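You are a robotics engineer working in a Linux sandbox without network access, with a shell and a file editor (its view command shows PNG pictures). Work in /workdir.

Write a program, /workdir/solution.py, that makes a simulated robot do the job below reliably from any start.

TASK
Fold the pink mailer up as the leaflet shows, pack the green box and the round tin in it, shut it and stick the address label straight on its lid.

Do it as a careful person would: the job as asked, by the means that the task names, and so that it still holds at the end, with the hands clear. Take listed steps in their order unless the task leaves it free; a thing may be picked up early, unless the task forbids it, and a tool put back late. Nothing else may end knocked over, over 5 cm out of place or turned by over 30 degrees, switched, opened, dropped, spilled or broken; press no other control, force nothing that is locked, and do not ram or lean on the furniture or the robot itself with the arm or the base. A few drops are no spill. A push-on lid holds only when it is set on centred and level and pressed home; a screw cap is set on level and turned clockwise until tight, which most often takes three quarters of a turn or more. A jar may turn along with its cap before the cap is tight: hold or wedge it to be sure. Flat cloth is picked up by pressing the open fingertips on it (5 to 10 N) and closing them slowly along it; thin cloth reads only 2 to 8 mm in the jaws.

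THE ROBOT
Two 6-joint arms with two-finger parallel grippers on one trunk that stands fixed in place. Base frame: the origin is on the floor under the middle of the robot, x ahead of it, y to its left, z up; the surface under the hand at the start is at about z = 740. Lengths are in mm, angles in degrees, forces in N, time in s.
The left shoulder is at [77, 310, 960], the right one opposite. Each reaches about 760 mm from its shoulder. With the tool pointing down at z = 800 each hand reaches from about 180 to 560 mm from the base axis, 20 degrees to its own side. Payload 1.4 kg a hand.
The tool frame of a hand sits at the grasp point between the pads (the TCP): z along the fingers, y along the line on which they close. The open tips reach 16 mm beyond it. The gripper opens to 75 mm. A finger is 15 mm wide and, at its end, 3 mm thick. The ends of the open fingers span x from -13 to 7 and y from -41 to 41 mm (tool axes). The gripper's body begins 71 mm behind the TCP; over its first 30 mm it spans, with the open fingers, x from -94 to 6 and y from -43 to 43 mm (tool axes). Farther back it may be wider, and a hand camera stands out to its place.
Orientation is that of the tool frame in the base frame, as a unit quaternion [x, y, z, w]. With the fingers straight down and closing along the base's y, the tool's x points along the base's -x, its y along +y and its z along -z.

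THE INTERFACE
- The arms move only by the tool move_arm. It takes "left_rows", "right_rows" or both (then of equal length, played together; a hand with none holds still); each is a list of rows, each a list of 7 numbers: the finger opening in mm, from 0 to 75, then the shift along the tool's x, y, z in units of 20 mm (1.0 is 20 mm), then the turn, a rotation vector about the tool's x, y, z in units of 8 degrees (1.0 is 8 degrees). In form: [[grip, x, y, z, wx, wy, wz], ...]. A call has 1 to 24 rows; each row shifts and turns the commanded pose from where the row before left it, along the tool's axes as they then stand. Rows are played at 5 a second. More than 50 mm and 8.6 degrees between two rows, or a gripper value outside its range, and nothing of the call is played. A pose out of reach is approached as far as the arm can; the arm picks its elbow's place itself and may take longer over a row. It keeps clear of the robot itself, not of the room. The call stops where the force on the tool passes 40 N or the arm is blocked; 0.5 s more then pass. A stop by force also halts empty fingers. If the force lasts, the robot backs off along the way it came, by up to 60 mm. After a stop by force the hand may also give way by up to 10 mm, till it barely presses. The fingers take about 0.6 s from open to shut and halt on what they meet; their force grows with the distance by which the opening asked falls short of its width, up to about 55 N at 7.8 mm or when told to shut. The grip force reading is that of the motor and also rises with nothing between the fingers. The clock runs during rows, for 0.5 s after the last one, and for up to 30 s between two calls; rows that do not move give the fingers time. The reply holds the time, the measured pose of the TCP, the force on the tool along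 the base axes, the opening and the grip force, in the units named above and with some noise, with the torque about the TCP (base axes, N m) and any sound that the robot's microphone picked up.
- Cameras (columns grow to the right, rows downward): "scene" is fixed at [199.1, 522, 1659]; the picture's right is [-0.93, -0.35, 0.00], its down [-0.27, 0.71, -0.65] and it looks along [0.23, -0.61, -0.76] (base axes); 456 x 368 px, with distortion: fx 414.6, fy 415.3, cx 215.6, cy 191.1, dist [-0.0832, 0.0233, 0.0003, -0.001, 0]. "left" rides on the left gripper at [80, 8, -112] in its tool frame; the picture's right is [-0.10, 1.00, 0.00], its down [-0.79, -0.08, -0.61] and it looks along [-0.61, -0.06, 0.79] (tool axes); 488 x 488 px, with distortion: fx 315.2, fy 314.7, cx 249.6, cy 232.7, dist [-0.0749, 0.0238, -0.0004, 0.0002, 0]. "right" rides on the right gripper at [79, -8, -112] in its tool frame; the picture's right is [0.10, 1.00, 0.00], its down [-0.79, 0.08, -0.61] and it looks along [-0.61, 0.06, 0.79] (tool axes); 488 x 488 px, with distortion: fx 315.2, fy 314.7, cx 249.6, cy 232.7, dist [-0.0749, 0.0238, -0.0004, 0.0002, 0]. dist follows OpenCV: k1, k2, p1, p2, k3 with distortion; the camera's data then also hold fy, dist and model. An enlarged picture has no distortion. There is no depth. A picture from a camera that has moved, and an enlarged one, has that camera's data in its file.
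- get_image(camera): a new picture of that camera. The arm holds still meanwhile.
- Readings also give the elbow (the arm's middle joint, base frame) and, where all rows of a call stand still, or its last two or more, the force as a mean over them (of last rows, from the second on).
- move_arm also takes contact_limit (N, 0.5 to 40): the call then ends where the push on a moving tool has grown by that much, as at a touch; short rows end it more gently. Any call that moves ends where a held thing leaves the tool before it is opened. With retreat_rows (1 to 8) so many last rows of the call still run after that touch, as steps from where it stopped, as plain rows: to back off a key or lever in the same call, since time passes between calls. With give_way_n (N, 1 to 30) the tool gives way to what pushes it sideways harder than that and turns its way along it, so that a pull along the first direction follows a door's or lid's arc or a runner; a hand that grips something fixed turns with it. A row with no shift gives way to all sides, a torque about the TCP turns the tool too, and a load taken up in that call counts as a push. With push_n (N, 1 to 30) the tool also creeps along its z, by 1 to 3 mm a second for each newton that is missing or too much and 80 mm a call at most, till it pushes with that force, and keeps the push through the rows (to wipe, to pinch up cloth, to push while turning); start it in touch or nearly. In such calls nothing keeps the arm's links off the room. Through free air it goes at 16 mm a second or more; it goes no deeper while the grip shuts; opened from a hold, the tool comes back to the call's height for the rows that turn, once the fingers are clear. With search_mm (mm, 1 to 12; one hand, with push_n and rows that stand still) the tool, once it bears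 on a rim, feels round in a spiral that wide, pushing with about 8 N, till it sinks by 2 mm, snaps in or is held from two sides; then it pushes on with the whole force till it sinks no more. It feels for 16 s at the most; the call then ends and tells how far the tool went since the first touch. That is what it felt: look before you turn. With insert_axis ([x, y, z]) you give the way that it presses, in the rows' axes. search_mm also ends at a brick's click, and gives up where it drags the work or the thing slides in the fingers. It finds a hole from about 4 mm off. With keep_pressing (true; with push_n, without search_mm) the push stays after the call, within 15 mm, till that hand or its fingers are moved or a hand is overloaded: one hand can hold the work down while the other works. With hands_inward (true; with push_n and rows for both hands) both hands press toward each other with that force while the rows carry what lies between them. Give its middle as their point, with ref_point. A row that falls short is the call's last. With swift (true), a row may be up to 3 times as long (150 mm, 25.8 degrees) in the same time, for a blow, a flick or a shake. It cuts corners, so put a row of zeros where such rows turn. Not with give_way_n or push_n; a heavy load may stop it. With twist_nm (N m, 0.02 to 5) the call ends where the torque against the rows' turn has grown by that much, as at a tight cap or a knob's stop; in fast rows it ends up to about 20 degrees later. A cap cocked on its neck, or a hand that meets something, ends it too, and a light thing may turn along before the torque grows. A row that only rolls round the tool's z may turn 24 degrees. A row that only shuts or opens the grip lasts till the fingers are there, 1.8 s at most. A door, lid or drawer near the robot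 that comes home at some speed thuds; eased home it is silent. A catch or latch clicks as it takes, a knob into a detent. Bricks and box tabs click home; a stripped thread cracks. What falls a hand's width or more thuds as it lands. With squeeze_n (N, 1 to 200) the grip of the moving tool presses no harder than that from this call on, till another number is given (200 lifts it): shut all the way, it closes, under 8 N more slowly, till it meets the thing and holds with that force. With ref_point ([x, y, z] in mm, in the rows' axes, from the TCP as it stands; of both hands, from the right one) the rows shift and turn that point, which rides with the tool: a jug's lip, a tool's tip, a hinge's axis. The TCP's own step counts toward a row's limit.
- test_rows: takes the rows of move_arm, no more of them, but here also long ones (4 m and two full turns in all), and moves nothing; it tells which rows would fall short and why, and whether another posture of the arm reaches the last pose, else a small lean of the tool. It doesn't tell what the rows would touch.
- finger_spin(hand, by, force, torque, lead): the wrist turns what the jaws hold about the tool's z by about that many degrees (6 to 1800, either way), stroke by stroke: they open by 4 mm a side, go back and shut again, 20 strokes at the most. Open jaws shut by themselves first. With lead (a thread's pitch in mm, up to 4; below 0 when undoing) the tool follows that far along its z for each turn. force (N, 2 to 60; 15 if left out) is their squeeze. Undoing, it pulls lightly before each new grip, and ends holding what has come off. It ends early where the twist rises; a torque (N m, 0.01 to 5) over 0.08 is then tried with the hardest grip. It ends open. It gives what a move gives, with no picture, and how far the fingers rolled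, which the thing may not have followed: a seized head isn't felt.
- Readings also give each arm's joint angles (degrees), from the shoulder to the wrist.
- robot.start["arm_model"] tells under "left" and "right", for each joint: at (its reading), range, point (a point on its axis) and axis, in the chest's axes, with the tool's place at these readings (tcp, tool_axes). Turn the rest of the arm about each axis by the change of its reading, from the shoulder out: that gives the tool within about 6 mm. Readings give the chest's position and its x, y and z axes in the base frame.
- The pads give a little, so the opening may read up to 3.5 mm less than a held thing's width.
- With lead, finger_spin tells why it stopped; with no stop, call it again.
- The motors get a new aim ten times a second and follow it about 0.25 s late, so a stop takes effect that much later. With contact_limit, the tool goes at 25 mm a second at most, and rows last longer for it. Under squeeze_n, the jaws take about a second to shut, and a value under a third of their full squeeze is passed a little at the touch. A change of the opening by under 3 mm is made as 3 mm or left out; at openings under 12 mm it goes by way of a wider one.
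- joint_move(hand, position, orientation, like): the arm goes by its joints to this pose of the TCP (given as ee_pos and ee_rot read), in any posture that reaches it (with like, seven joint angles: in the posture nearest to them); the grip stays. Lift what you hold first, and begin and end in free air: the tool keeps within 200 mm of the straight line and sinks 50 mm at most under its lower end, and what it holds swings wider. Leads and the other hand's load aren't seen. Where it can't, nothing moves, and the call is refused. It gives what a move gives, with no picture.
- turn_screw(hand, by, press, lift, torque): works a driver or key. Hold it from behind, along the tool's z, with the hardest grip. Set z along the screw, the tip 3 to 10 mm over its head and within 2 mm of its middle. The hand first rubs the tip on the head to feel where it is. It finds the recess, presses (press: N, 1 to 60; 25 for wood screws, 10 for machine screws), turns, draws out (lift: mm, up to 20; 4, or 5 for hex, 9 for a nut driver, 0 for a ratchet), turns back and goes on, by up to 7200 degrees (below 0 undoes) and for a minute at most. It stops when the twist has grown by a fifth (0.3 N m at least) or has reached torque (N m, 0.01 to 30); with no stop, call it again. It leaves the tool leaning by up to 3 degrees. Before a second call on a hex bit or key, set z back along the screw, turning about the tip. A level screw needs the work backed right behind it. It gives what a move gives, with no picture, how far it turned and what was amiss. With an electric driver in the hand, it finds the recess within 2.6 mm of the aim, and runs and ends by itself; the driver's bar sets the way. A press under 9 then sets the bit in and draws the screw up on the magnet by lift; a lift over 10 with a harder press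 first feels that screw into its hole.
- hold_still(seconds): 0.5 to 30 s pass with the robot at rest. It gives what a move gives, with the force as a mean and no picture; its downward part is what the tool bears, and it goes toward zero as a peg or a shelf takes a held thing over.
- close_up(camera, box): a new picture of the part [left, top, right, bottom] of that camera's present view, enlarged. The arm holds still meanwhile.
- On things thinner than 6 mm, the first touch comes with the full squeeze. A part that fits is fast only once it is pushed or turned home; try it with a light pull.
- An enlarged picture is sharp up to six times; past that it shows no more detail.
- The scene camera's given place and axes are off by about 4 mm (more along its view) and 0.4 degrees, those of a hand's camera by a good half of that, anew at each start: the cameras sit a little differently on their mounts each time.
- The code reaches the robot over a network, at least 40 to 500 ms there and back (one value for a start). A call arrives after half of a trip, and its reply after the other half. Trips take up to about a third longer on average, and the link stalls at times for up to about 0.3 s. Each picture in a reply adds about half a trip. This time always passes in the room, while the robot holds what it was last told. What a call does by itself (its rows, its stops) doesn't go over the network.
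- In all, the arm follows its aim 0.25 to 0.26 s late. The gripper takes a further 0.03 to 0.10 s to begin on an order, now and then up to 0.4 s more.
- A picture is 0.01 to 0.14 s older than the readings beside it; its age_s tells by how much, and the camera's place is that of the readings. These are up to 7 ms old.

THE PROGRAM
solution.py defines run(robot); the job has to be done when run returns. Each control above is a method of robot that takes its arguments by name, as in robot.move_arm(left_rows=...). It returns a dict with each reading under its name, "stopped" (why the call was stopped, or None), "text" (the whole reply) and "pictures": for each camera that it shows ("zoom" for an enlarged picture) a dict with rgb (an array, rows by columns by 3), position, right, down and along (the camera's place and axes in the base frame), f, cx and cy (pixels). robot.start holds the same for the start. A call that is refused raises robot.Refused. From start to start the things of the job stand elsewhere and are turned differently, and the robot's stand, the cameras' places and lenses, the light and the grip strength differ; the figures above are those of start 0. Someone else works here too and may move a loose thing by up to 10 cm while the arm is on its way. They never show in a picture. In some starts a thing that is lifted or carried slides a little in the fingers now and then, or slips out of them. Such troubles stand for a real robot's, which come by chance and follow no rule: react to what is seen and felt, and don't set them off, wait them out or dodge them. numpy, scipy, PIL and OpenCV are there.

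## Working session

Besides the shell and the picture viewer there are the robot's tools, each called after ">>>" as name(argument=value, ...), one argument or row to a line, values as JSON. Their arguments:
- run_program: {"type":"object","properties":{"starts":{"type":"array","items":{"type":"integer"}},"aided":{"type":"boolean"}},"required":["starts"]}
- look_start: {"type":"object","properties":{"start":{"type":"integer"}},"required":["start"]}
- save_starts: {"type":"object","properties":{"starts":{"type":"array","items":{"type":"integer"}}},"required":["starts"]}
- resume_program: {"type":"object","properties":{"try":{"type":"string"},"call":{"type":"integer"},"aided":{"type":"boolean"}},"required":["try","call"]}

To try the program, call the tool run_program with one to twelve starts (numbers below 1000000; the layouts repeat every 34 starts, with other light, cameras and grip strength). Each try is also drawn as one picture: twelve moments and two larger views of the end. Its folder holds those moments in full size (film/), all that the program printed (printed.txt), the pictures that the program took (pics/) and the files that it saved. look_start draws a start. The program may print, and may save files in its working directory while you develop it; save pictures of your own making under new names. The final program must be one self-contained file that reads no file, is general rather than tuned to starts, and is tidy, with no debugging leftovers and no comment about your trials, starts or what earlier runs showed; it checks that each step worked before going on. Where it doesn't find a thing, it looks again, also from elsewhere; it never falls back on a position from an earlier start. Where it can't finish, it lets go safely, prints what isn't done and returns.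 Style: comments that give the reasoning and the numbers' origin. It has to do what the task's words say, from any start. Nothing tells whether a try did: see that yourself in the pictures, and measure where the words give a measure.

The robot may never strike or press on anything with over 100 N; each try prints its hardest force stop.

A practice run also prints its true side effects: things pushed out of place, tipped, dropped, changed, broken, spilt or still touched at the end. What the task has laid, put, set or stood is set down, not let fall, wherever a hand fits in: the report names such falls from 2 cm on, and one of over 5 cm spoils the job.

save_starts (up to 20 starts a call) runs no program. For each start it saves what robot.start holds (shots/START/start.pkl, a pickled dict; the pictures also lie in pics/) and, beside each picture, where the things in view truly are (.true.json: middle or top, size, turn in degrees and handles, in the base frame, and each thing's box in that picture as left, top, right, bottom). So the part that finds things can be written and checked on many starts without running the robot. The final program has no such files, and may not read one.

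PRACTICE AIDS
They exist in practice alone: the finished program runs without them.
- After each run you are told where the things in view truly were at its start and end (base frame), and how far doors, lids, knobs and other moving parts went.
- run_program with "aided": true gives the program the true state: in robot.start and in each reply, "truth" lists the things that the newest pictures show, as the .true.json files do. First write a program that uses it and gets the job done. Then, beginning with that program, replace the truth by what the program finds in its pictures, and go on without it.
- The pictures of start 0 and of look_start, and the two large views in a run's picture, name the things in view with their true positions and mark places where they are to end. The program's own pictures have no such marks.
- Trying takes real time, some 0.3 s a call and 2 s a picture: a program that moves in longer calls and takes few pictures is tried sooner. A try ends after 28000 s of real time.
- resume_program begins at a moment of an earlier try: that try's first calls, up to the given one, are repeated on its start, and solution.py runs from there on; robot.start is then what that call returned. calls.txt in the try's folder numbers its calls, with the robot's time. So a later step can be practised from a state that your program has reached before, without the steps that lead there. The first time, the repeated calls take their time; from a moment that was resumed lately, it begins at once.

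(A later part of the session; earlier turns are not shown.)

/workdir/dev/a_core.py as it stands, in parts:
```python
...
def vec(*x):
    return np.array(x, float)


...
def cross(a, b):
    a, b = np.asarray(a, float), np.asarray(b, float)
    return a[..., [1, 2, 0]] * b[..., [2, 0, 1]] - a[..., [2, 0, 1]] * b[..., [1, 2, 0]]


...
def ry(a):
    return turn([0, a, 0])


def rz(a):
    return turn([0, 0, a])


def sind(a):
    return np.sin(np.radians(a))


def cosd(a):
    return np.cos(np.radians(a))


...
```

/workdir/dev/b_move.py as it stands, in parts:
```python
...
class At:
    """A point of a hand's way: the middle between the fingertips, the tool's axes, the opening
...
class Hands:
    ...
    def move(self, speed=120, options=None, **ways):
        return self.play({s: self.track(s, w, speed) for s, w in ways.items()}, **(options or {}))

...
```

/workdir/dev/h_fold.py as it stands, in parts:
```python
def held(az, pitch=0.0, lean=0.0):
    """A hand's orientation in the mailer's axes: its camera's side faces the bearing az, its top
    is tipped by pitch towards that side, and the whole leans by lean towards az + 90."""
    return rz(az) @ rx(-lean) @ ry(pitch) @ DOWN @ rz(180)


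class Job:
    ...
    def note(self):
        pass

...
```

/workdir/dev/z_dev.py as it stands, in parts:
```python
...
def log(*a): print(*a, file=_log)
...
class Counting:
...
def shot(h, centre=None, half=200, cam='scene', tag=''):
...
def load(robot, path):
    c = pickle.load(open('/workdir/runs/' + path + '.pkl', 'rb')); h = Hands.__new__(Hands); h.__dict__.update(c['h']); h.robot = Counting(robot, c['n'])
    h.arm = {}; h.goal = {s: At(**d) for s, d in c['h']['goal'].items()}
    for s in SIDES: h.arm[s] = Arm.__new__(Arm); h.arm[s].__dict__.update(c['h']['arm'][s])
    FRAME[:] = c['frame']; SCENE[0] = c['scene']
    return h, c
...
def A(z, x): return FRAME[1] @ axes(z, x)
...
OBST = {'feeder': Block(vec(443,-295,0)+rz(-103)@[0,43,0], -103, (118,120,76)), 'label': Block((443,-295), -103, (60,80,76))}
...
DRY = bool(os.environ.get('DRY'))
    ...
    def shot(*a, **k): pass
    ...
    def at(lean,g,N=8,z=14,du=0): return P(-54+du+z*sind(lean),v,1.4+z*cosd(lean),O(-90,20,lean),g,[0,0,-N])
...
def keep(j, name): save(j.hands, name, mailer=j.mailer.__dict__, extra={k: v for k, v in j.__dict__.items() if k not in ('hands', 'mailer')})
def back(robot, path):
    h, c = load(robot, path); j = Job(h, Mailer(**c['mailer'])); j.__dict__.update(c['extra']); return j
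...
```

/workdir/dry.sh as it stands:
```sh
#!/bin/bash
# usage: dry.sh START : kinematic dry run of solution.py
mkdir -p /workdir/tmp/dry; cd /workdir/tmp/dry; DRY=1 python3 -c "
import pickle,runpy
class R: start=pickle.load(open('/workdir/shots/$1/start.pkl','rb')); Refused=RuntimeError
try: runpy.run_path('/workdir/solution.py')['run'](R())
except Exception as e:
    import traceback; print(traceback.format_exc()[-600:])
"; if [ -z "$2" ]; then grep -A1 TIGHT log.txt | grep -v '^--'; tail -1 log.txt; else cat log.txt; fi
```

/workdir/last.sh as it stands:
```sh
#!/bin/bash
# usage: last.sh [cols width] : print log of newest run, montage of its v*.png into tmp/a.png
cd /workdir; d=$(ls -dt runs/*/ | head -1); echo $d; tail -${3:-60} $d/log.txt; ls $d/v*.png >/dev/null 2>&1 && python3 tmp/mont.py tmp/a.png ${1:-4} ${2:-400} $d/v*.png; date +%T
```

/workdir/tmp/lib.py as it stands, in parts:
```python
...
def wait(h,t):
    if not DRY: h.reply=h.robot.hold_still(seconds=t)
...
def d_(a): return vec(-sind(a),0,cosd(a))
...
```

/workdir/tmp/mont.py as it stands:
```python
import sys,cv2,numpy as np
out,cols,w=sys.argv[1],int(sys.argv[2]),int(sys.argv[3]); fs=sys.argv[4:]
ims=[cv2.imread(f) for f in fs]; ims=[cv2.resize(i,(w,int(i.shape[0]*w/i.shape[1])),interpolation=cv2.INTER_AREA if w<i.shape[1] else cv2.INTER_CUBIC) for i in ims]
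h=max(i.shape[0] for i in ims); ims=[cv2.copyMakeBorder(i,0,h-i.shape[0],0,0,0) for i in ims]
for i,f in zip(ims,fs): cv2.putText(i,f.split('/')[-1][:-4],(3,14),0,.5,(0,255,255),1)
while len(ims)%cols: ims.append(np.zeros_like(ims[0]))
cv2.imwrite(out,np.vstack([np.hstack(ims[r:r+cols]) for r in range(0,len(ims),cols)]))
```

```bash
cd /workdir && cat tmp/lib.py | head -62; cat >> tmp/lib.py <<'E'
def vee2(j,side,lam,tau,lean,g=None,Mt=0,Ml=0,share=0,b=36,v=26,pitch=15,up=0):
    """share: 0 = finger A alone carries the tuck's moment, 1 = the squeeze does"""
    s=1 if side=='left' else -1; th=lam+tau; y=d_(90+lean); n=d_(lam-90)
    f=b*d_(th)+1.4*d_(th-90)
    if g is None: g=(f@n-1.4)/(y@n)
    N=Mt/b; T_=(Ml-N*(b+104*cosd(tau)))/(104*sind(tau)); F=(N*d_(th+90)+T_*d_(th))*(1-share)
    c=vec(54,v*s,59.4+up)+104*d_(lam)+f; mid=c-y*g/2
    V=vec(0,0,-Ml/max(54-mid[0],40))*share
    return j.at(mid,ry(-lean)@held(90*s,pitch),g,F+V,cross(y*g/2,F))
E
cat tmp/lib.py - <<'E' | ./mk.sh
def run(robot):
    j=back(robot,'069_start5/s0'); h=j.hands; s='right'
    lam=j.mailer.folds['lid']; tau=j.mailer.folds['tuck']; V=lambda *a,**k: vee2(j,s,*a,**k)
    h.move(right=[V(lam,tau,-8,60,up=30),V(lam,tau,-8,60,up=4)],speed=80); j.note()
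    h.move(right=[V(6,50,-8,60,60,110),V(12,62,-8,60,150,200)],speed=40); j.note(tuck=62,lid=12)
    h.move(right=[V(18,76,-8,60,230,230)],speed=40); j.note(tuck=76,lid=18)
    h.move(right=[V(25,95,-8,56,250,250)],speed=40); j.note(tuck=95,lid=25); keep(j,'s0')
    h.move(right=[V(32,105,-4,None,250,250,.5),V(38,112,2,None,250,250,1)],speed=40); j.note(tuck=112,lid=38)
    h.move(right=[V(50,112,14,None,250,250,1)],speed=40); j.note(tuck=112,lid=50)
    h.move(right=[V(62,112,26,None,250,250,1)],speed=40); j.note(tuck=112,lid=62)
    h.move(right=[V(70,110,30,None,250,250,1)],speed=40); j.note(tuck=110,lid=70); keep(j,'s1')
E
./dry.sh 5 all
```

```text
def w_(a): return vec(cosd(a), 0, sind(a))
def lid(j,B,L,g,v=62,push=(0,0,0),off=0,plane=None,shift=(0,0,0),out=0,M=0):
    R=held(90,45,(L if plane is None else plane)-90); n=vec(sind(L),0,-cosd(L))
    c=vec(54,v,1.4)+58*w_(B); tip=c+62*w_(L)+n*off
    return j.at(tip+shift-out*R[:,2],R,g,push,cross(vec(54,20,0)-tip,push)+vec(0,-M,0))
def wait(h,t):
    if not DRY: h.reply=h.robot.hold_still(seconds=t)
def fr(j,th,s,lean,g,N,v=-35,gap=0,p=35):
    R=held(-90,p,lean); up=vec(sind(lean),0,cosd(lean)); y=vec(cosd(lean),0,-sind(lean))
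    H=vec(-54,v,1.4); w=vec(-cosd(th),0,sind(th)); n=vec(sind(th),0,cosd(th))
    tip=H+57.5*w-1.4*n-s*up if th<90+lean else H+(57.5-s)*w-1.4*n
    d=unit(y+np.clip((n@up)/(n@y),-.8,.8)*up); push=N*d/(d@n)
    return j.at(tip+y*(g/2-gap),R,g,push,cross(-y*g/2,push))
def ear(j,side,wall,e,F,gap=0,r=38,pitch=48,hz=10):
    s=1 if side=='left' else -1; k=1 if wall=='back' else -1; th=j.mailer.folds[wall]
    w=vec(k*cosd(th),0,sind(th)); n=vec(-k*sind(th),0,cosd(th)); v=vec(0,s,0)
    d=v*cosd(e)+n*sind(e); m=-v*sind(e)+n*cosd(e)
    c=vec(54*k,85*s,1.4)+hz*w+r*d
    lean=np.interp(e,[0,70],[5 if k<0 else -5,0])*k*-s
    off=1.4+gap+np.interp(e,[0,45,90],[2.5,5,5])
    return j.at(c-m*off,held(90*s,pitch,lean),0,F*m*[1,1,0])
def carry(j,to,yaw=0,side='right',v=-30):
    h=j.hands; R=held(-90 if side=='right' else 90,15)
    h.move(**{side:[j.at((-58,v,85),R,30),j.at((-57,v,22))]}); h.move(**{side:[j.at((-54,v,22),grip=20)]+[j.at((-54,v,22),grip=0)]*2})
    return lambda: (setattr(j,'mailer',Mailer(vec(*to,740),rz(yaw),j.mailer.folds)), h.move(**{side:[j.at((-54,v,23),R,0)]*3},speed=80), h.move(**{side:[j.at((-54,v,22),R,30),j.at((-57,v,85))]}))
def unhold(j,side):
    h=j.hands; p,R=h.pose(side); h.move(**{side:[At(p+[0,0,3]),At(p-25*R[:,2]+[0,0,10]),At(p-110*R[:,2]+[0,0,20])]})
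def hold(j,side,u=0,v=55,pitch=35,grip=60):
    h=j.hands; s=1 if side=='left' else -1; R=held(90*s,pitch); a,b=j.hold_base(side,u,v*s,pitch=pitch,grip=grip)
    h.move(**{side:[j.at(vec(u,v*s,20)-100*R[:,2],R,grip),j.at((u,v*s,14))]}); h.move(**{side:b},speed=40)
def earg(j,e,g,th=85,r=30,hz=22,F=0,out=0,side='right'):
    s=1 if side=='left' else -1
    Q=ry(th-90); d=vec(sind(e),s*cosd(e),0); m=vec(cosd(e),-s*sind(e),0)
    return j.at(vec(-54,85*s,1.4)+Q@(r*d+[0,0,hz+out]),Q@held(-s*(90+e),18),g,F*Q@m)
def jaw(j,side,v,z,lean,g,u=0,pitch=5,F=(0,0),az=180):
    """outer fingertip at (v,z); lean outward"""
    s=1 if side=='left' else -1; y=vec(0,-s*cosd(lean),sind(lean))
    return j.at(vec(u,s*v,z)+y*g/2,rx(-s*lean)@held(180+s*(180-az),pitch),g,(0,-s*F[0],F[1]))
def onwall(j,side,th=88,g=0,v=58,hz=20,pitch=38,press=0,out=0):
    s=1 if side=='left' else -1; R=ry(th-90)@held(90*s,pitch)
    return j.at(vec(-54,v*s,1.4)+ry(th-90)@[0,0,hz]-out*R[:,2],R,g,(0,0,-press))
def grab(j,side,th=88,**k):
    h=j.hands; h.move(**{side:[onwall(j,side,84,30,out=75,**k),onwall(j,side,84,30,**k)]})
    h.move(**{side:[onwall(j,side,84,20,**k),onwall(j,side,84,0,**k),onwall(j,side,th,0,press=5,**k)]},options=dict(squeeze_n=200))
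def oninner(j,side,o,ti,g,r=30,u=-15,pitch=4,F=(0,0),out=0,off=0,t=0):
    s=1 if side=='left' else -1; d=lambda a: vec(0,s*cosd(a),sind(a)); al=o+ti
    p=vec(u,s*88.3,1.4)+58*d(o)+6.8*d(o+t)+(r+out)*d(al)+off*d(al+90)
    return j.at(p,rx(-s*(90-al))@held(180,pitch),g,(0,-s*F[0],F[1]))
def one(j,side,wall,pitch,hz,top=140,hold=6):
    h=j.hands; s=1 if side=='left' else -1; n=f'{side} {wall} ear'; E=lambda e,F,gap=0: ear(j,side,wall,e,F,gap=gap,pitch=pitch,hz=hz)
    e0=j.mailer.folds[n]; w=E(e0,0,gap=11); out=j.mailer.R@vec(0,35*s,25)
    h.move(**{side:[At(w.tip+out+[0,0,50],w.R,0),At(w.tip+out),w]}); j.note()
    for es in ((e0+5,15,30,45),(60,75,90,105,120,top)):
        h.move(**{side:[E(e,np.interp(e,[0,40,135],[0.5,1.5,2])) for e in es]},speed=60); j.note(**{n:es[-1]})
    wait(h,hold)
    h.move(**{side:[E(e,0) for e in (120,100,80,65)]+[j.at((0,140*s,45)),j.at((-20,150*s,100))]},speed=80); expect(j,**{n:85}); j.look()
def shift(j,d):
    j.mailer=Mailer(j.mailer.origin+d,j.mailer.R,j.mailer.folds); FRAME[0]=j.mailer.origin
def Mh(j,z,g,f=0,u=20,p=36): return j.at((u,85,z),held(180,p),g,(0,0,-f))
def place(j,side,xy,yaw,lift=2,**G):
    h=j.hands; m=j.mailer; j.mailer=Mailer(vec(*xy,740+lift),rz(yaw),m.folds)
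    h.move(**{side:[onwall(j,side,88,0,**G)]*3},speed=80)
 line 867, in run
    h.move(right=[V(lam,tau,-8,60,up=30),V(lam,tau,-8,60,up=4)],speed=80); j.note()
    ~~~~~~^^^^^^^^^^^^^^^^^^^^^^^^^^^^^^^^^^^^^^^^^^^^^^^^^^^^^^^^^^^^^^^
  File "/workdir/solution.py", line 240, in move
    return self.play({s: self.track(s, w, speed) for s, w in ways.items()}, **(options or {}))
                         ~~~~~~~~~~^^^^^^^^^^^^^
  File "/workdir/solution.py", line 207, in track
    raise Failed(f"the {side} arm cannot reach {np.round(at.tip)} ({np.round(q)})")
<run_path>.Failed: the right arm cannot reach [421. -66. 957.] ([ 33.  43.  46.  88.  77. -60.])
```

```bash
cd /workdir && cat tmp/lib.py - <<'E' | ./mk.sh
def run(robot):
    j=back(robot,'069_start5/s0'); h=j.hands; s='right'
    lam=j.mailer.folds['lid']; tau=j.mailer.folds['tuck']; V=lambda *a,**k: vee2(j,s,*a,**k)
    h.move(right=[V(lam,tau,5,60,up=30),V(lam,tau,2,60,up=4)],speed=80); j.note()
    h.move(right=[V(6,50,0,60,60,110),V(12,62,0,60,150,200)],speed=40); j.note(tuck=62,lid=12)
    h.move(right=[V(18,76,0,60,230,230)],speed=40); j.note(tuck=76,lid=18)
    h.move(right=[V(25,95,-2,52,250,250)],speed=40); j.note(tuck=95,lid=25); keep(j,'s0')
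    h.move(right=[V(32,105,0,None,250,250,.5),V(38,112,3,None,250,250,1)],speed=40); j.note(tuck=112,lid=38)
    h.move(right=[V(50,112,14,None,250,250,1)],speed=40); j.note(tuck=112,lid=50)
    h.move(right=[V(62,112,26,None,250,250,1)],speed=40); j.note(tuck=112,lid=62)
    h.move(right=[V(70,110,30,None,250,250,1)],speed=40); j.note(tuck=110,lid=70); keep(j,'s1')
E
./dry.sh 5 all
```

```text
#305 r [ 58.4 -26.  195.8] q [ 35.  30.  71.  67.  83. -58.]
#306 r [ 28.2 -26.  172.4] q [ 37.  27.  83.  60.  83. -56.]
#307 r [ 15.9 -26.  157.2] q [ 38.  26.  89.  53.  84. -55.]
#308 r [  4.2 -26.  136. ] q [ 38.  26.  93.  49.  84. -55.]
SAVED s0 call 308
#309 r [ -7.7 -26.  112. ] q [ 42.  22. 105.  41.  85. -52.]
#310 r [-17.  -26.   97.7] q [ 47.  15. 120.  25.  93. -49.]
#311 r [-23.4 -26.   82.1] q [ 52.  12. 133.   8. 103. -47.]
#312 r [-24.9 -26.   70.6] q [ 55.  13. 137.  -0. 106. -46.]
SAVED s1 call 312
```

>>> resume_program(
  try="069_start5",
  call=304,
  aided=true,
)

```text
start 5: the program ran to its end; ended at 558 s after 16 calls; force stops 0; side effects: mo mailer lid is still touched; mo mailer flap is still touched; picture: runs/070_start5/film.png
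truly, at the start (base frame, mm): pink mailer middle [338.0, -79.0, 741.0], turned -88.0 degrees; green box middle [502.0, 187.0, 749.0], turned -137.0 degrees; pink mailer inside top [342.0, -79.0, 743.0], turned -88.0 degrees; round tin middle [325.0, 218.0, 748.0], turned -100.0 degrees; address label middle [443.0, -295.0, 815.0], turned -103.0 degrees; pink mailer left front ear middle [252.0, 26.0, 741.0], turned to -0.0 degrees (shut 90.0, open 0.0); pink mailer left wall top middle [332.0, 70.0, 741.0], turned to 0.0 degrees (shut 90.0, open 0.0); pink mailer left inner wall middle [331.0, 102.0, 741.0], turned to 0.0 degrees (shut 90.0, open 0.0); pink mailer left outer wall middle [333.0, 38.0, 741.0], turned to -0.0 degrees (shut 90.0, open 0.0); pink mailer right front ear middle [260.0, -191.0, 741.0], turned to -0.0 degrees (shut 90.0, open 0.0); pink mailer right outer wall middle [342.0, -197.0, 741.0], turned to -0.0 degrees (shut 90.0, open 0.0); pink mailer front wall middle [255.0, -82.0, 741.0], turned to 0.0 degrees (shut 90.0, open 0.0); pink mailer right wall top middle [343.0, -229.0, 741.0], turned to 0.0 degrees (shut 90.0, open 0.0); pink mailer left back ear middle [415.0, 32.0, 741.0], turned to 0.0 degrees (shut 90.0, open 0.0); pink mailer right inner wall middle [344.0, -261.0, 741.0], turned to 0.0 degrees (shut 90.0, open 0.0); pink mailer right back ear middle [423.0, -185.0, 741.0], turned to 0.0 degrees (shut 90.0, open 0.0)
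truly, at the end (base frame, mm): pink mailer middle [375.0, -40.0, 741.0], turned -85.0 degrees; green box middle [394.0, -16.0, 752.0], turned -76.0 degrees; pink mailer inside top [379.0, -40.0, 743.0], turned -85.0 degrees; round tin middle [346.0, -24.0, 751.0], turned -84.0 degrees; address label middle [443.0, -295.0, 815.0], turned -103.0 degrees; pink mailer tuck flap middle [313.0, -45.0, 800.0], turned to 71.7 degrees (shut 90.0, open 0.0); pink mailer front wall middle [322.0, -44.0, 770.0], turned to 90.2 degrees (shut 90.0, open 0.0); pink mailer lid middle [377.0, -40.0, 811.0], turned to 76.5 degrees (shut 90.0, open 0.0); pink mailer right lid wing middle [378.0, -116.0, 790.0], turned to 93.5 degrees (shut 90.0, open 0.0); pink mailer right front ear middle [352.0, -127.0, 769.0], turned to 89.5 degrees (shut 90.0, open 0.0); pink mailer right wall top middle [382.0, -125.0, 800.0], turned to 82.0 degrees (shut 90.0, open 0.0); pink mailer right inner wall middle [382.0, -121.0, 772.0], turned to 97.3 degrees (shut 90.0, open 0.0); pink mailer right outer wall middle [383.0, -128.0, 771.0], turned to 89.6 degrees (shut 90.0, open 0.0); pink mailer left lid wing middle [366.0, 37.0, 790.0], turned to 89.7 degrees (shut 90.0, open 0.0); pink mailer back wall middle [429.0, -36.0, 771.0], turned to 91.3 degrees (shut 90.0, open 0.0); pink mailer left wall top middle [369.0, 45.0, 800.0], turned to 81.3 degrees (shut 90.0, open 0.0)
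truly, parts that move: pink mailer left front ear turns from 90 (shut) to 0 (open) degrees: -0 at the start, -0 to 89.5 on the way, 89.5 at the end; pink mailer left wall top turns from 90 (shut) to 0 (open) degrees: 0 at the start, 0 to 81.3 on the way, 81.3 at the end; pink mailer left inner wall turns from 90 (shut) to 0 (open) degrees: 0 at the start, 0 to 98 on the way, 98 at the end; pink mailer left outer wall turns from 90 (shut) to 0 (open) degrees: -0 at the start, -0 to 89.6 on the way, 89.6 at the end; pink mailer right front ear turns from 90 (shut) to 0 (open) degrees: -0 at the start, -0 to 89.5 on the way, 89.5 at the end; pink mailer right outer wall turns from 90 (shut) to 0 (open) degrees: -0 at the start, -0 to 89.6 on the way, 89.6 at the end; pink mailer front wall turns from 90 (shut) to 0 (open) degrees: 0 at the start, 0 to 90.2 on the way, 90.2 at the end; pink mailer right wall top turns from 90 (shut) to 0 (open) degrees: 0 at the start, 0 to 82 on the way, 82 at the end
```

```bash
cd /workdir && ./last.sh 4 400 70 | sed -E 's/ [LR](fe|be|o|t|i)=-?[0-9]+//g'
```

```text
runs/070_start5/
#305 545.9 R at [ 57.7 -22.5 200.1] d [-0.7  3.5  4.2] r [ 0.1 -0.7  0. ] F [0.5 1.6 2.9] w 59.9 g 0.1 
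#306   >> M[362.0, -41.0, 741.0] 1.0 tilt 0 tuck=42 lid=1 Rw=94 Lw=90 B=90
#307 547.9 R at [ 29.  -25.2 168.9] d [ 0.8  0.8 -3.5] r [-0.7  0.2  0.3] F [2.2 2.4 4.1] w 60.1 g 0.4 
#308   >> M[362.0, -41.0, 741.0] 1.0 tilt 0 tuck=66 lid=13 Rw=94 Lw=90 B=90
#309 549.2 R at [ 22.6 -25.8 154. ] d [ 6.7  0.2 -3.2] r [-0.9 -1.1  0.4] F [0.6 0.7 4.6] w 60.1 g 0.4 
#310   >> M[362.0, -41.0, 741.0] 1.0 tilt 0 tuck=85 lid=17 Rw=94 Lw=90 B=90 F=90
#311 551.3 R at [ 18.5 -25.2 135.2] d [14.3  0.8 -0.8] r [-0.6 -3.3  0.6] F [ 0.5 -0.6  4.8] w 51.4 g 0.7 
#312   >> M[366.0, -40.0, 741.0] 2.0 tilt 0 tuck=108 lid=22 Rw=94 Lw=90 B=91 F=90
SAVED s0 call 312
#313 553.1 R at [ -8.5 -25.  112.1] d [-0.7  1.   0.1] r [-0.6 -0.3  0.5] F [2.9 2.4 4.9] w 41.6 g 2.6 
#314   >> M[369.0, -40.0, 741.0] 3.0 tilt 0 tuck=102 lid=42 Rw=94 F=90 Lw=90 B=91
#315 554.5 R at [-19.6 -25.6  95.3] d [-2.7  0.4 -2.4] r [-0.6  1.   0.4] F [4.  3.5 2.1] w 41.6 g 2.7 
#316   >> M[369.0, -40.0, 741.0] 3.0 tilt 0 tuck=97 lid=56 Rw=94 F=90 Lw=90 B=91
#317 556.9 R at [-29.3 -28.   76.4] d [-5.9 -2.  -5.7] r [-1.   1.6  0.4] F [-1.9 -5.1  2.1] w 43.2 g 0.5 
#318   >> M[375.0, -40.0, 741.0] 5.0 tilt 0 tuck=75 lid=71 F=90 Rw=94 Lw=90 B=91
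#319 558.1 R at [-31.3 -28.5  65.9] d [-6.4 -2.5 -4.7] r [-0.8  1.7  0.6] F [1.2 0.6 2.5] w 46.5 g 1.0 
#320   >> M[375.0, -40.0, 741.0] 5.0 tilt 0 tuck=72 F=90 lid=76 Rw=94 Lw=90 B=91
SAVED s1 call 320
18:23:30
```

```bash
cd /workdir && cat >> tmp/lib.py <<'E'
def onlid(j,side,lam,r,lean,g,N,v=26,pitch=15,gap=0):
    """rear finger presses the lid at r from its hinge"""
    s=1 if side=='left' else -1; y=d_(90+lean); F=N*d_(lam+90)
    c=vec(54,v*s,59.4)+r*d_(lam)+(1.4+gap)*d_(lam-90)
    return j.at(c+y*g/2,ry(-lean)@held(90*s,pitch),g,F,cross(-y*g/2,F))
E
cat tmp/lib.py - <<'E' | ./mk.sh
def run(robot):
    j=back(robot,'070_start5/s0'); h=j.hands; s='right'; j.look()
    V=lambda *a,**k: vee2(j,s,*a,b=32,**k); G=34
    h.move(right=[V(28,112,-2,42,220,250,.5),V(34,118,2,G,220,230,1),V(34,118,2,G,220,230,1)],speed=40); j.note(tuck=118,lid=34)
    h.move(right=[V(48,118,16,G,250,200,1)],speed=40); j.note(lid=48)
    h.move(right=[V(60,118,28,G,250,200,1)],speed=40); j.note(lid=60)
    h.move(right=[V(71,116,36,G,250,200,1)],speed=40); j.note(lid=71); keep(j,'s0')
    L=lambda *a,**k: onlid(j,s,*a,**k)
    h.move(right=[L(72,72,25,48,3.5),L(74,72,5,60,4),L(80,72,-4,60,4)],speed=40); j.note(lid=80,tuck=96)
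    h.move(right=[L(90,72,-6,60,7)],speed=40); j.note(lid=90,tuck=90); wait(h,3); keep(j,'s1')
    h.move(right=[L(90,72,-6,60,0),L(90,72,-6,60,0,gap=25),L(90,72,0,60,0,gap=70)],speed=60); j.note(); wait(h,5); j.note(); keep(j,'s2')
E
./dry.sh 5 all
```

```text
#313 r [ -3.4 -26.  118.6] q [ 41.  22. 102.  44.  84. -52.]
#314 r [-16. -26. 103.] q [ 47.  13. 121.  24.  94. -48.]
#315 r [-23.6 -26.   87.4] q [ 53.  11. 134.   6. 105. -47.]
#316 r [-28.1 -26.   71.3] q [ 58.  13. 141.  -8. 112. -46.]
SAVED s0 call 316
#317 r [-46.6 -26.   75.4] q [ 43.  24. 111.  39.  80. -49.]
#318 r [-47.8 -26.   63.9] q [ 43.  27. 111.  38.  79. -49.]
SAVED s1 call 318
#319 r [-48.  -26.  130.8] q [ 45.  15. 108.  45.  83. -48.]
SAVED s2 call 319
```

>>> resume_program(
  try="070_start5",
  call=312,
  aided=true,
)

```text
start 5: the program ran to its end; ended at 576 s after 20 calls; force stops 0; side effects: none; picture: runs/071_start5/film.png
truly, at the start (base frame, mm): pink mailer middle [338.0, -79.0, 741.0], turned -88.0 degrees; green box middle [502.0, 187.0, 749.0], turned -137.0 degrees; pink mailer inside top [342.0, -79.0, 743.0], turned -88.0 degrees; round tin middle [325.0, 218.0, 748.0], turned -100.0 degrees; address label middle [443.0, -295.0, 815.0], turned -103.0 degrees; pink mailer left front ear middle [252.0, 26.0, 741.0], turned to -0.0 degrees (shut 90.0, open 0.0); pink mailer left wall top middle [332.0, 70.0, 741.0], turned to 0.0 degrees (shut 90.0, open 0.0); pink mailer left inner wall middle [331.0, 102.0, 741.0], turned to 0.0 degrees (shut 90.0, open 0.0); pink mailer left outer wall middle [333.0, 38.0, 741.0], turned to -0.0 degrees (shut 90.0, open 0.0); pink mailer right front ear middle [260.0, -191.0, 741.0], turned to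 -0.0 degrees (shut 90.0, open 0.0); pink mailer right outer wall middle [342.0, -197.0, 741.0], turned to -0.0 degrees (shut 90.0, open 0.0); pink mailer front wall middle [255.0, -82.0, 741.0], turned to 0.0 degrees (shut 90.0, open 0.0); pink mailer right wall top middle [343.0, -229.0, 741.0], turned to 0.0 degrees (shut 90.0, open 0.0); pink mailer left back ear middle [415.0, 32.0, 741.0], turned to 0.0 degrees (shut 90.0, open 0.0); pink mailer right inner wall middle [344.0, -261.0, 741.0], turned to 0.0 degrees (shut 90.0, open 0.0); pink mailer right back ear middle [423.0, -185.0, 741.0], turned to 0.0 degrees (shut 90.0, open 0.0)
truly, at the end (base frame, mm): pink mailer middle [361.0, -41.0, 741.0], turned -90.0 degrees; address label middle [443.0, -295.0, 815.0], turned -103.0 degrees; pink mailer lid middle [361.0, -41.0, 797.0], turned to 91.2 degrees (shut 90.0, open 0.0); pink mailer right wall top middle [361.0, -127.0, 800.0], turned to 82.0 degrees (shut 90.0, open 0.0); pink mailer front wall middle [307.0, -41.0, 770.0], turned to 89.1 degrees (shut 90.0, open 0.0); pink mailer tuck flap middle [310.0, -41.0, 769.0], turned to 88.3 degrees (shut 90.0, open 0.0); pink mailer right lid wing middle [361.0, -117.0, 776.0], turned to 93.5 degrees (shut 90.0, open 0.0); pink mailer right front ear middle [330.0, -126.0, 769.0], turned to 89.5 degrees (shut 90.0, open 0.0); pink mailer right inner wall middle [361.0, -123.0, 772.0], turned to 97.2 degrees (shut 90.0, open 0.0); pink mailer right outer wall middle [361.0, -130.0, 771.0], turned to 89.6 degrees (shut 90.0, open 0.0); pink mailer right back ear middle [390.0, -127.0, 769.0], turned to 89.5 degrees (shut 90.0, open 0.0); pink mailer left wall top middle [362.0, 44.0, 800.0], turned to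 81.3 degrees (shut 90.0, open 0.0); pink mailer back wall middle [415.0, -42.0, 771.0], turned to 91.3 degrees (shut 90.0, open 0.0); pink mailer left lid wing middle [362.0, 36.0, 776.0], turned to 89.0 degrees (shut 90.0, open 0.0); pink mailer left front ear middle [331.0, 44.0, 769.0], turned to 89.5 degrees (shut 90.0, open 0.0); pink mailer left inner wall middle [362.0, 40.0, 772.0], turned to 97.9 degrees (shut 90.0, open 0.0)
truly, parts that move: pink mailer left front ear turns from 90 (shut) to 0 (open) degrees: -0 at the start, -0 to 89.5 on the way, 89.5 at the end; pink mailer left wall top turns from 90 (shut) to 0 (open) degrees: 0 at the start, 0 to 81.3 on the way, 81.3 at the end; pink mailer left inner wall turns from 90 (shut) to 0 (open) degrees: 0 at the start, 0 to 98 on the way, 97.9 at the end; pink mailer left outer wall turns from 90 (shut) to 0 (open) degrees: -0 at the start, -0 to 89.6 on the way, 89.6 at the end; pink mailer right front ear turns from 90 (shut) to 0 (open) degrees: -0 at the start, -0 to 89.5 on the way, 89.5 at the end; pink mailer right outer wall turns from 90 (shut) to 0 (open) degrees: -0 at the start, -0 to 89.6 on the way, 89.6 at the end; pink mailer front wall turns from 90 (shut) to 0 (open) degrees: 0 at the start, 0 to 89.9 on the way, 89.1 at the end; pink mailer right wall top turns from 90 (shut) to 0 (open) degrees: 0 at the start, 0 to 82 on the way, 82 at the end
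```

```bash
cd /workdir && ./last.sh 4 400 70 | sed -E 's/ [LR](fe|be|o|t|i)=-?[0-9]+//g'
```

```text
runs/071_start5/
#313   >> M[366.0, -40.0, 741.0] 2.0 tilt 0 tuck=108 lid=22 Rw=94 Lw=90 B=91 F=90
    ! stopped in row 5 (right hand): the held thing left the tool; the commanded pose is now the measured one
#314 554.2 R at [  5.7 -24.8 125. ] d [9.1 1.2 6.4] r [-0.  -2.3 -0.1] F [0.2 0.1 1.9] w 33.0 g 1.5 stopped in row 5 (right hand): the held thing left the tool; the commanded pose is now the measured one
#317   >> M[368.0, -39.0, 741.0] 3.0 tilt 0 tuck=123 lid=26 Rw=94 Lw=90 B=91 F=90
#318 557.4 R at [-14.2 -25.1 106.8] d [1.9 0.9 3.8] r [ 0.1 -0.5  0.2] F [1.4 3.  6. ] w 33.3 g 3.4 
#319   >> M[368.0, -39.0, 741.0] 3.0 tilt 0 tuck=119 lid=45 Rw=94 F=90 Lw=90 B=91
#320 558.9 R at [-25.9 -26.   84.6] d [-2.3 -0.  -2.9] r [-0.2  0.9  0.5] F [1.2 2.1 2.4] w 33.3 g 3.6 
#321   >> M[368.0, -39.0, 741.0] 3.0 tilt 0 tuck=114 lid=63 Rw=94 F=90 B=91 Lw=90
#322 560.3 R at [-28.8 -26.7  70.8] d [-0.8 -0.7 -0.6] r [0.  0.6 0.1] F [-0.6  0.3  3.3] w 33.4 g 3.8 
#323   >> M[369.0, -39.0, 741.0] 3.0 tilt 0 tuck=113 lid=72 F=90 Rw=94 B=91 Lw=90
SAVED s0 call 323
#324 562.5 R at [-48.6 -27.   72.1] d [-2.  -1.  -3.2] r [-0.4  0.1  0.1] F [-3.4 -2.7  1.6] w 59.5 g 0.7 
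#325   >> M[361.0, -41.0, 741.0] 0.0 tilt 0 tuck=98 lid=80 F=89 Rw=94 B=91 Lw=90
#326 563.6 R at [-50.  -25.9  60.6] d [-2.2  0.1 -3.3] r [-0.1 -0.1  0.3] F [-0.  -1.2  6.6] w 59.5 g 0.0 
#327   >> M[361.0, -41.0, 741.0] 0.0 tilt 0 lid=91 F=89 tuck=88 Rw=94 B=91 Lw=89
SAVED s1 call 328
#329 570.0 R at [-48.1 -26.6 129.4] d [-0.1 -0.6 -1.4] r [0.1 0.4 0.1] F [-1.3  0.1 -3.2] w 59.5 g 0.1 
#330   >> M[361.0, -41.0, 741.0] 0.0 tilt 0 lid=91 F=89 tuck=88 Rw=94 B=91
#332   >> M[361.0, -41.0, 741.0] 0.0 tilt 0 lid=91 F=89 tuck=88 Rw=94 B=91
SAVED s2 call 332
18:26:21
```

```bash
cd /workdir && ls runs/003_start10/pics; python3 - <<'E'
import json
for n in (5,10):
    for t in json.load(open(f'shots/{n}/pics/000_scene.true.json')) if False else []: pass
import glob
f=glob.glob('shots/5/**/*scene*.true.json',recursive=True)[0]
d=json.load(open(f)); 
for t in (d if isinstance(d,list) else d.get('things',d)): 
    if 'label' in t['name'] or 'lid' in t['name'] : print(t)
E
python3 tmp/mont.py tmp/a.png 3 520 runs/003_start10/pics/*zoom*.png
```

```text
000_left.json
000_left.png
000_right.json
000_right.png
000_scene.json
000_scene.png
001_zoom.json
001_zoom.png
002_zoom.json
002_zoom.png
003_zoom.json
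003_zoom.png
004_zoom.json
004_zoom.png
005_zoom.json
005_zoom.png
006_zoom.json
006_zoom.png
007_zoom.json
007_zoom.png
{'name': 'address label', 'centre': [443.0, -295.0, 815.0], 'size': [60.0, 80.0, 0.0], 'yaw': -103.0, 'tilt': 0, 'foot_top_z': [815.0, 816.0], 'box': [242, 282, 301, 316]}
```

View /workdir/tmp/a.png

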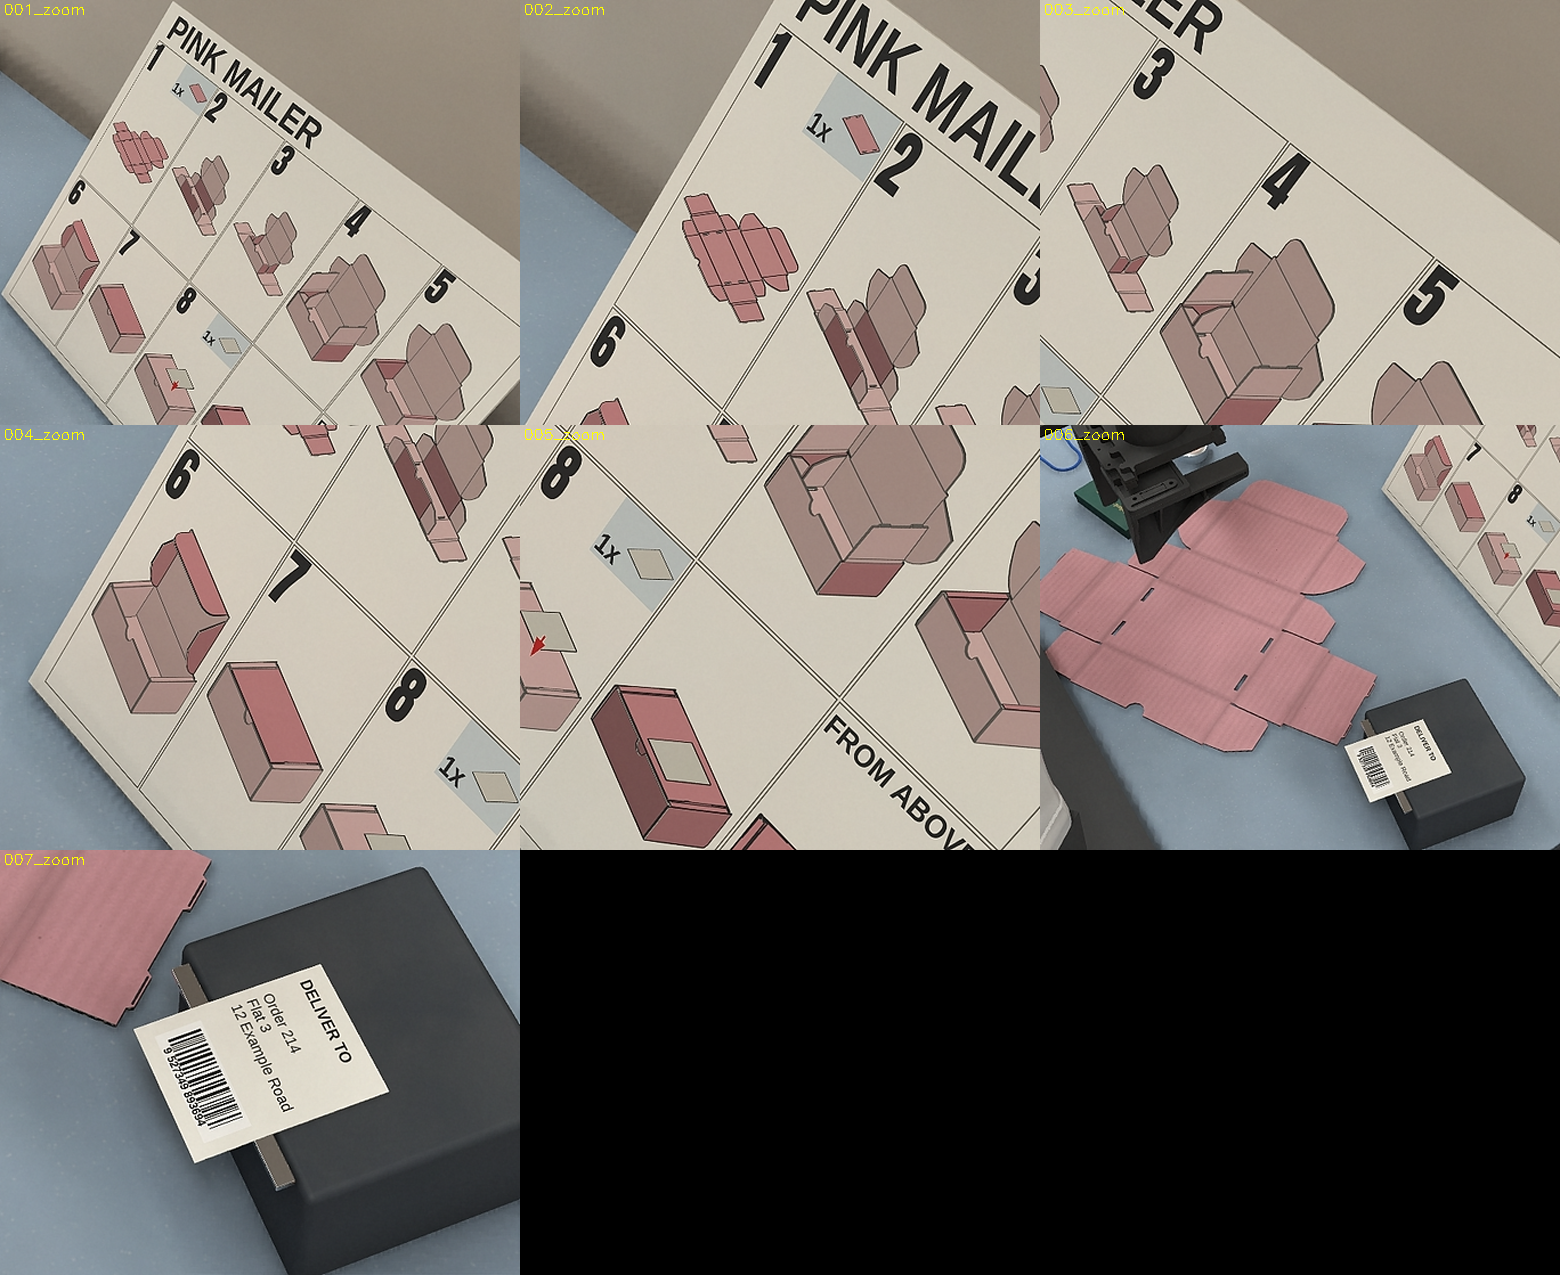

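View /workdir/runs/071_start5/film.png

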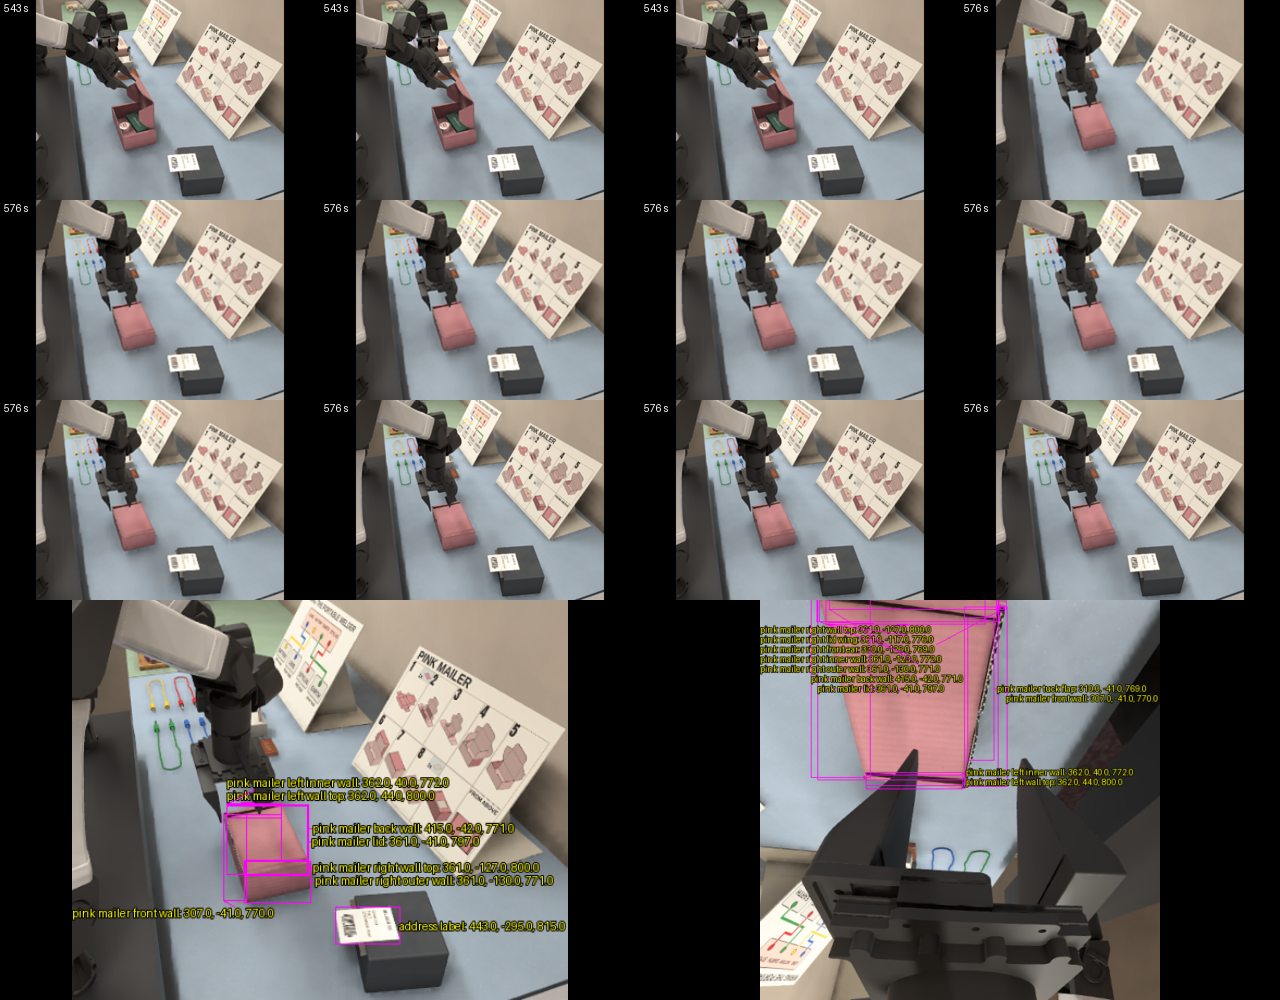

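```bash
cd /workdir && cat >> tmp/lib.py <<'E'
def zoom(j,p,half,tag=''):
    if not DRY: shot(j.hands,vec(*p),half,tag=tag)
def LB(c,yaw,s,z,lean,g,F=(0,0,0),pitch=0):
    M=rz(yaw); return At(vec(*c)+M@vec(s-40,0,z),M@ry(-lean)@held(-90,pitch),g,M@vec(*F))
E
cat tmp/lib.py - <<'E' | ./mk.sh
def run(robot):
    j=back(robot,'071_start5/s2'); h=j.hands; ITEMS.append(1); OBST.pop('label')
    c=(443,-295,815.3); A=lambda *a,**k: LB(c,-13,*a,**k); L=60
    h.move(right=[j.at((-40,-120,170),held(-100,10),30),A(-40,70,40,30),A(-35,2,L,30)])
    if not DRY:
        r=robot.close_up(camera='scene',box=[290,130,400,220]); h.robot.n+=1; cv2.imwrite('leaf.png',r['pictures']['zoom']['rgb'][...,::-1]); log(r.get('truth'))
        shot(h,cam='right')
    h.move(right=[A(12,2,L,30)],speed=60); zoom(j,c,80); shot(h,cam='right'); keep(j,'s0')
    h.move(right=[A(12,3,L,15),A(12,3,L,0),A(12,3,L,0)],options=dict(squeeze_n=200)); zoom(j,c,80); shot(h,cam='right')
    h.move(right=[A(8,25,L,0)],speed=50); zoom(j,c,80); shot(h,cam='right')
    h.move(right=[A(-10,70,L,0)],speed=50); zoom(j,vec(*c)+[-20,0,40],80); shot(h,cam='right'); keep(j,'s1')
    j.look()
    B=lambda *a,**k: LB(j.mailer.at(0,0,61),np.degrees(np.arctan2(j.mailer.R[1,0],j.mailer.R[0,0])),*a,**k)
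    h.move(right=[B(12,85,L,0),B(12,60,L,0)]); zoom(j,j.mailer.at(0,0,90),90); shot(h,cam='right'); keep(j,'s2')
    if DRY: h.move(right=[B(12,3,L,0)])
E
./dry.sh 5 all
```

```text
#333 r [  -4.4 -238.1   77.3] q [ 36.  20. 168. -59. 135. -62.]
#334 r [  41.  -250.3   77.3] q [ 27.  24. 161. -60. 128. -69.]
SAVED s0 call 334
#335 r [  41.  -250.3   78.3] q [ 27.  23. 161. -59. 128. -69.]
#336 r [  37.1 -249.2  100.3] q [ 28.  14. 161. -50. 128. -69.]
#337 r [  19.8 -244.6  145.3] q [ 31.  -5. 161. -30. 131. -67.]
SAVED s1 call 337
#338 r [-28.   0. 121.] q [ 72.  22. 130.  -6. 148. -40.]
SAVED s2 call 338
#339 r [-28.   0.  64.] q [ 72.  33. 131. -19. 148. -40.]
```

>>> resume_program(
  try="071_start5",
  call=332,
  aided=true,
)

```text
start 5: the program ran to its end; ended at 590 s after 19 calls; force stops 0; side effects: mo label is still touched; picture: runs/072_start5/film.png
truly, at the start (base frame, mm): pink mailer middle [338.0, -79.0, 741.0], turned -88.0 degrees; green box middle [502.0, 187.0, 749.0], turned -137.0 degrees; pink mailer inside top [342.0, -79.0, 743.0], turned -88.0 degrees; round tin middle [325.0, 218.0, 748.0], turned -100.0 degrees; address label middle [443.0, -295.0, 815.0], turned -103.0 degrees; pink mailer left front ear middle [252.0, 26.0, 741.0], turned to -0.0 degrees (shut 90.0, open 0.0); pink mailer left wall top middle [332.0, 70.0, 741.0], turned to 0.0 degrees (shut 90.0, open 0.0); pink mailer left inner wall middle [331.0, 102.0, 741.0], turned to 0.0 degrees (shut 90.0, open 0.0); pink mailer left outer wall middle [333.0, 38.0, 741.0], turned to -0.0 degrees (shut 90.0, open 0.0); pink mailer right front ear middle [260.0, -191.0, 741.0], turned to -0.0 degrees (shut 90.0, open 0.0); pink mailer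 right outer wall middle [342.0, -197.0, 741.0], turned to -0.0 degrees (shut 90.0, open 0.0); pink mailer front wall middle [255.0, -82.0, 741.0], turned to 0.0 degrees (shut 90.0, open 0.0); pink mailer right wall top middle [343.0, -229.0, 741.0], turned to 0.0 degrees (shut 90.0, open 0.0); pink mailer left back ear middle [415.0, 32.0, 741.0], turned to 0.0 degrees (shut 90.0, open 0.0); pink mailer right inner wall middle [344.0, -261.0, 741.0], turned to 0.0 degrees (shut 90.0, open 0.0); pink mailer right back ear middle [423.0, -185.0, 741.0], turned to 0.0 degrees (shut 90.0, open 0.0)
truly, at the end (base frame, mm): pink mailer middle [361.0, -41.0, 741.0], turned -90.0 degrees; address label middle [358.0, -41.0, 848.0], turned -90.0 degrees; pink mailer lid middle [361.0, -41.0, 797.0], turned to 91.2 degrees (shut 90.0, open 0.0); pink mailer front wall middle [307.0, -41.0, 770.0], turned to 89.1 degrees (shut 90.0, open 0.0); pink mailer tuck flap middle [310.0, -41.0, 769.0], turned to 88.3 degrees (shut 90.0, open 0.0); pink mailer left wall top middle [362.0, 44.0, 800.0], turned to 81.3 degrees (shut 90.0, open 0.0); pink mailer right wall top middle [361.0, -127.0, 800.0], turned to 82.0 degrees (shut 90.0, open 0.0); pink mailer left lid wing middle [362.0, 36.0, 776.0], turned to 89.0 degrees (shut 90.0, open 0.0); pink mailer right lid wing middle [361.0, -117.0, 776.0], turned to 93.5 degrees (shut 90.0, open 0.0); pink mailer left front ear middle [331.0, 44.0, 769.0], turned to 89.5 degrees (shut 90.0, open 0.0); pink mailer left inner wall middle [362.0, 40.0, 772.0], turned to 97.9 degrees (shut 90.0, open 0.0); pink mailer right front ear middle [330.0, -126.0, 769.0], turned to 89.5 degrees (shut 90.0, open 0.0); pink mailer right inner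 wall middle [361.0, -123.0, 772.0], turned to 97.2 degrees (shut 90.0, open 0.0); pink mailer back wall middle [415.0, -42.0, 771.0], turned to 91.3 degrees (shut 90.0, open 0.0); pink mailer left outer wall middle [362.0, 47.0, 771.0], turned to 89.6 degrees (shut 90.0, open 0.0); pink mailer right outer wall middle [361.0, -130.0, 771.0], turned to 89.6 degrees (shut 90.0, open 0.0)
truly, parts that move: pink mailer left front ear turns from 90 (shut) to 0 (open) degrees: -0 at the start, -0 to 89.5 on the way, 89.5 at the end; pink mailer left wall top turns from 90 (shut) to 0 (open) degrees: 0 at the start, 0 to 81.3 on the way, 81.3 at the end; pink mailer left inner wall turns from 90 (shut) to 0 (open) degrees: 0 at the start, 0 to 97.9 on the way, 97.9 at the end; pink mailer left outer wall turns from 90 (shut) to 0 (open) degrees: -0 at the start, -0 to 89.6 on the way, 89.6 at the end; pink mailer right front ear turns from 90 (shut) to 0 (open) degrees: -0 at the start, -0 to 89.5 on the way, 89.5 at the end; pink mailer right outer wall turns from 90 (shut) to 0 (open) degrees: -0 at the start, -0 to 89.6 on the way, 89.6 at the end; pink mailer front wall turns from 90 (shut) to 0 (open) degrees: 0 at the start, 0 to 89.9 on the way, 89.1 at the end; pink mailer right wall top turns from 90 (shut) to 0 (open) degrees: 0 at the start, 0 to 82 on the way, 82 at the end
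```

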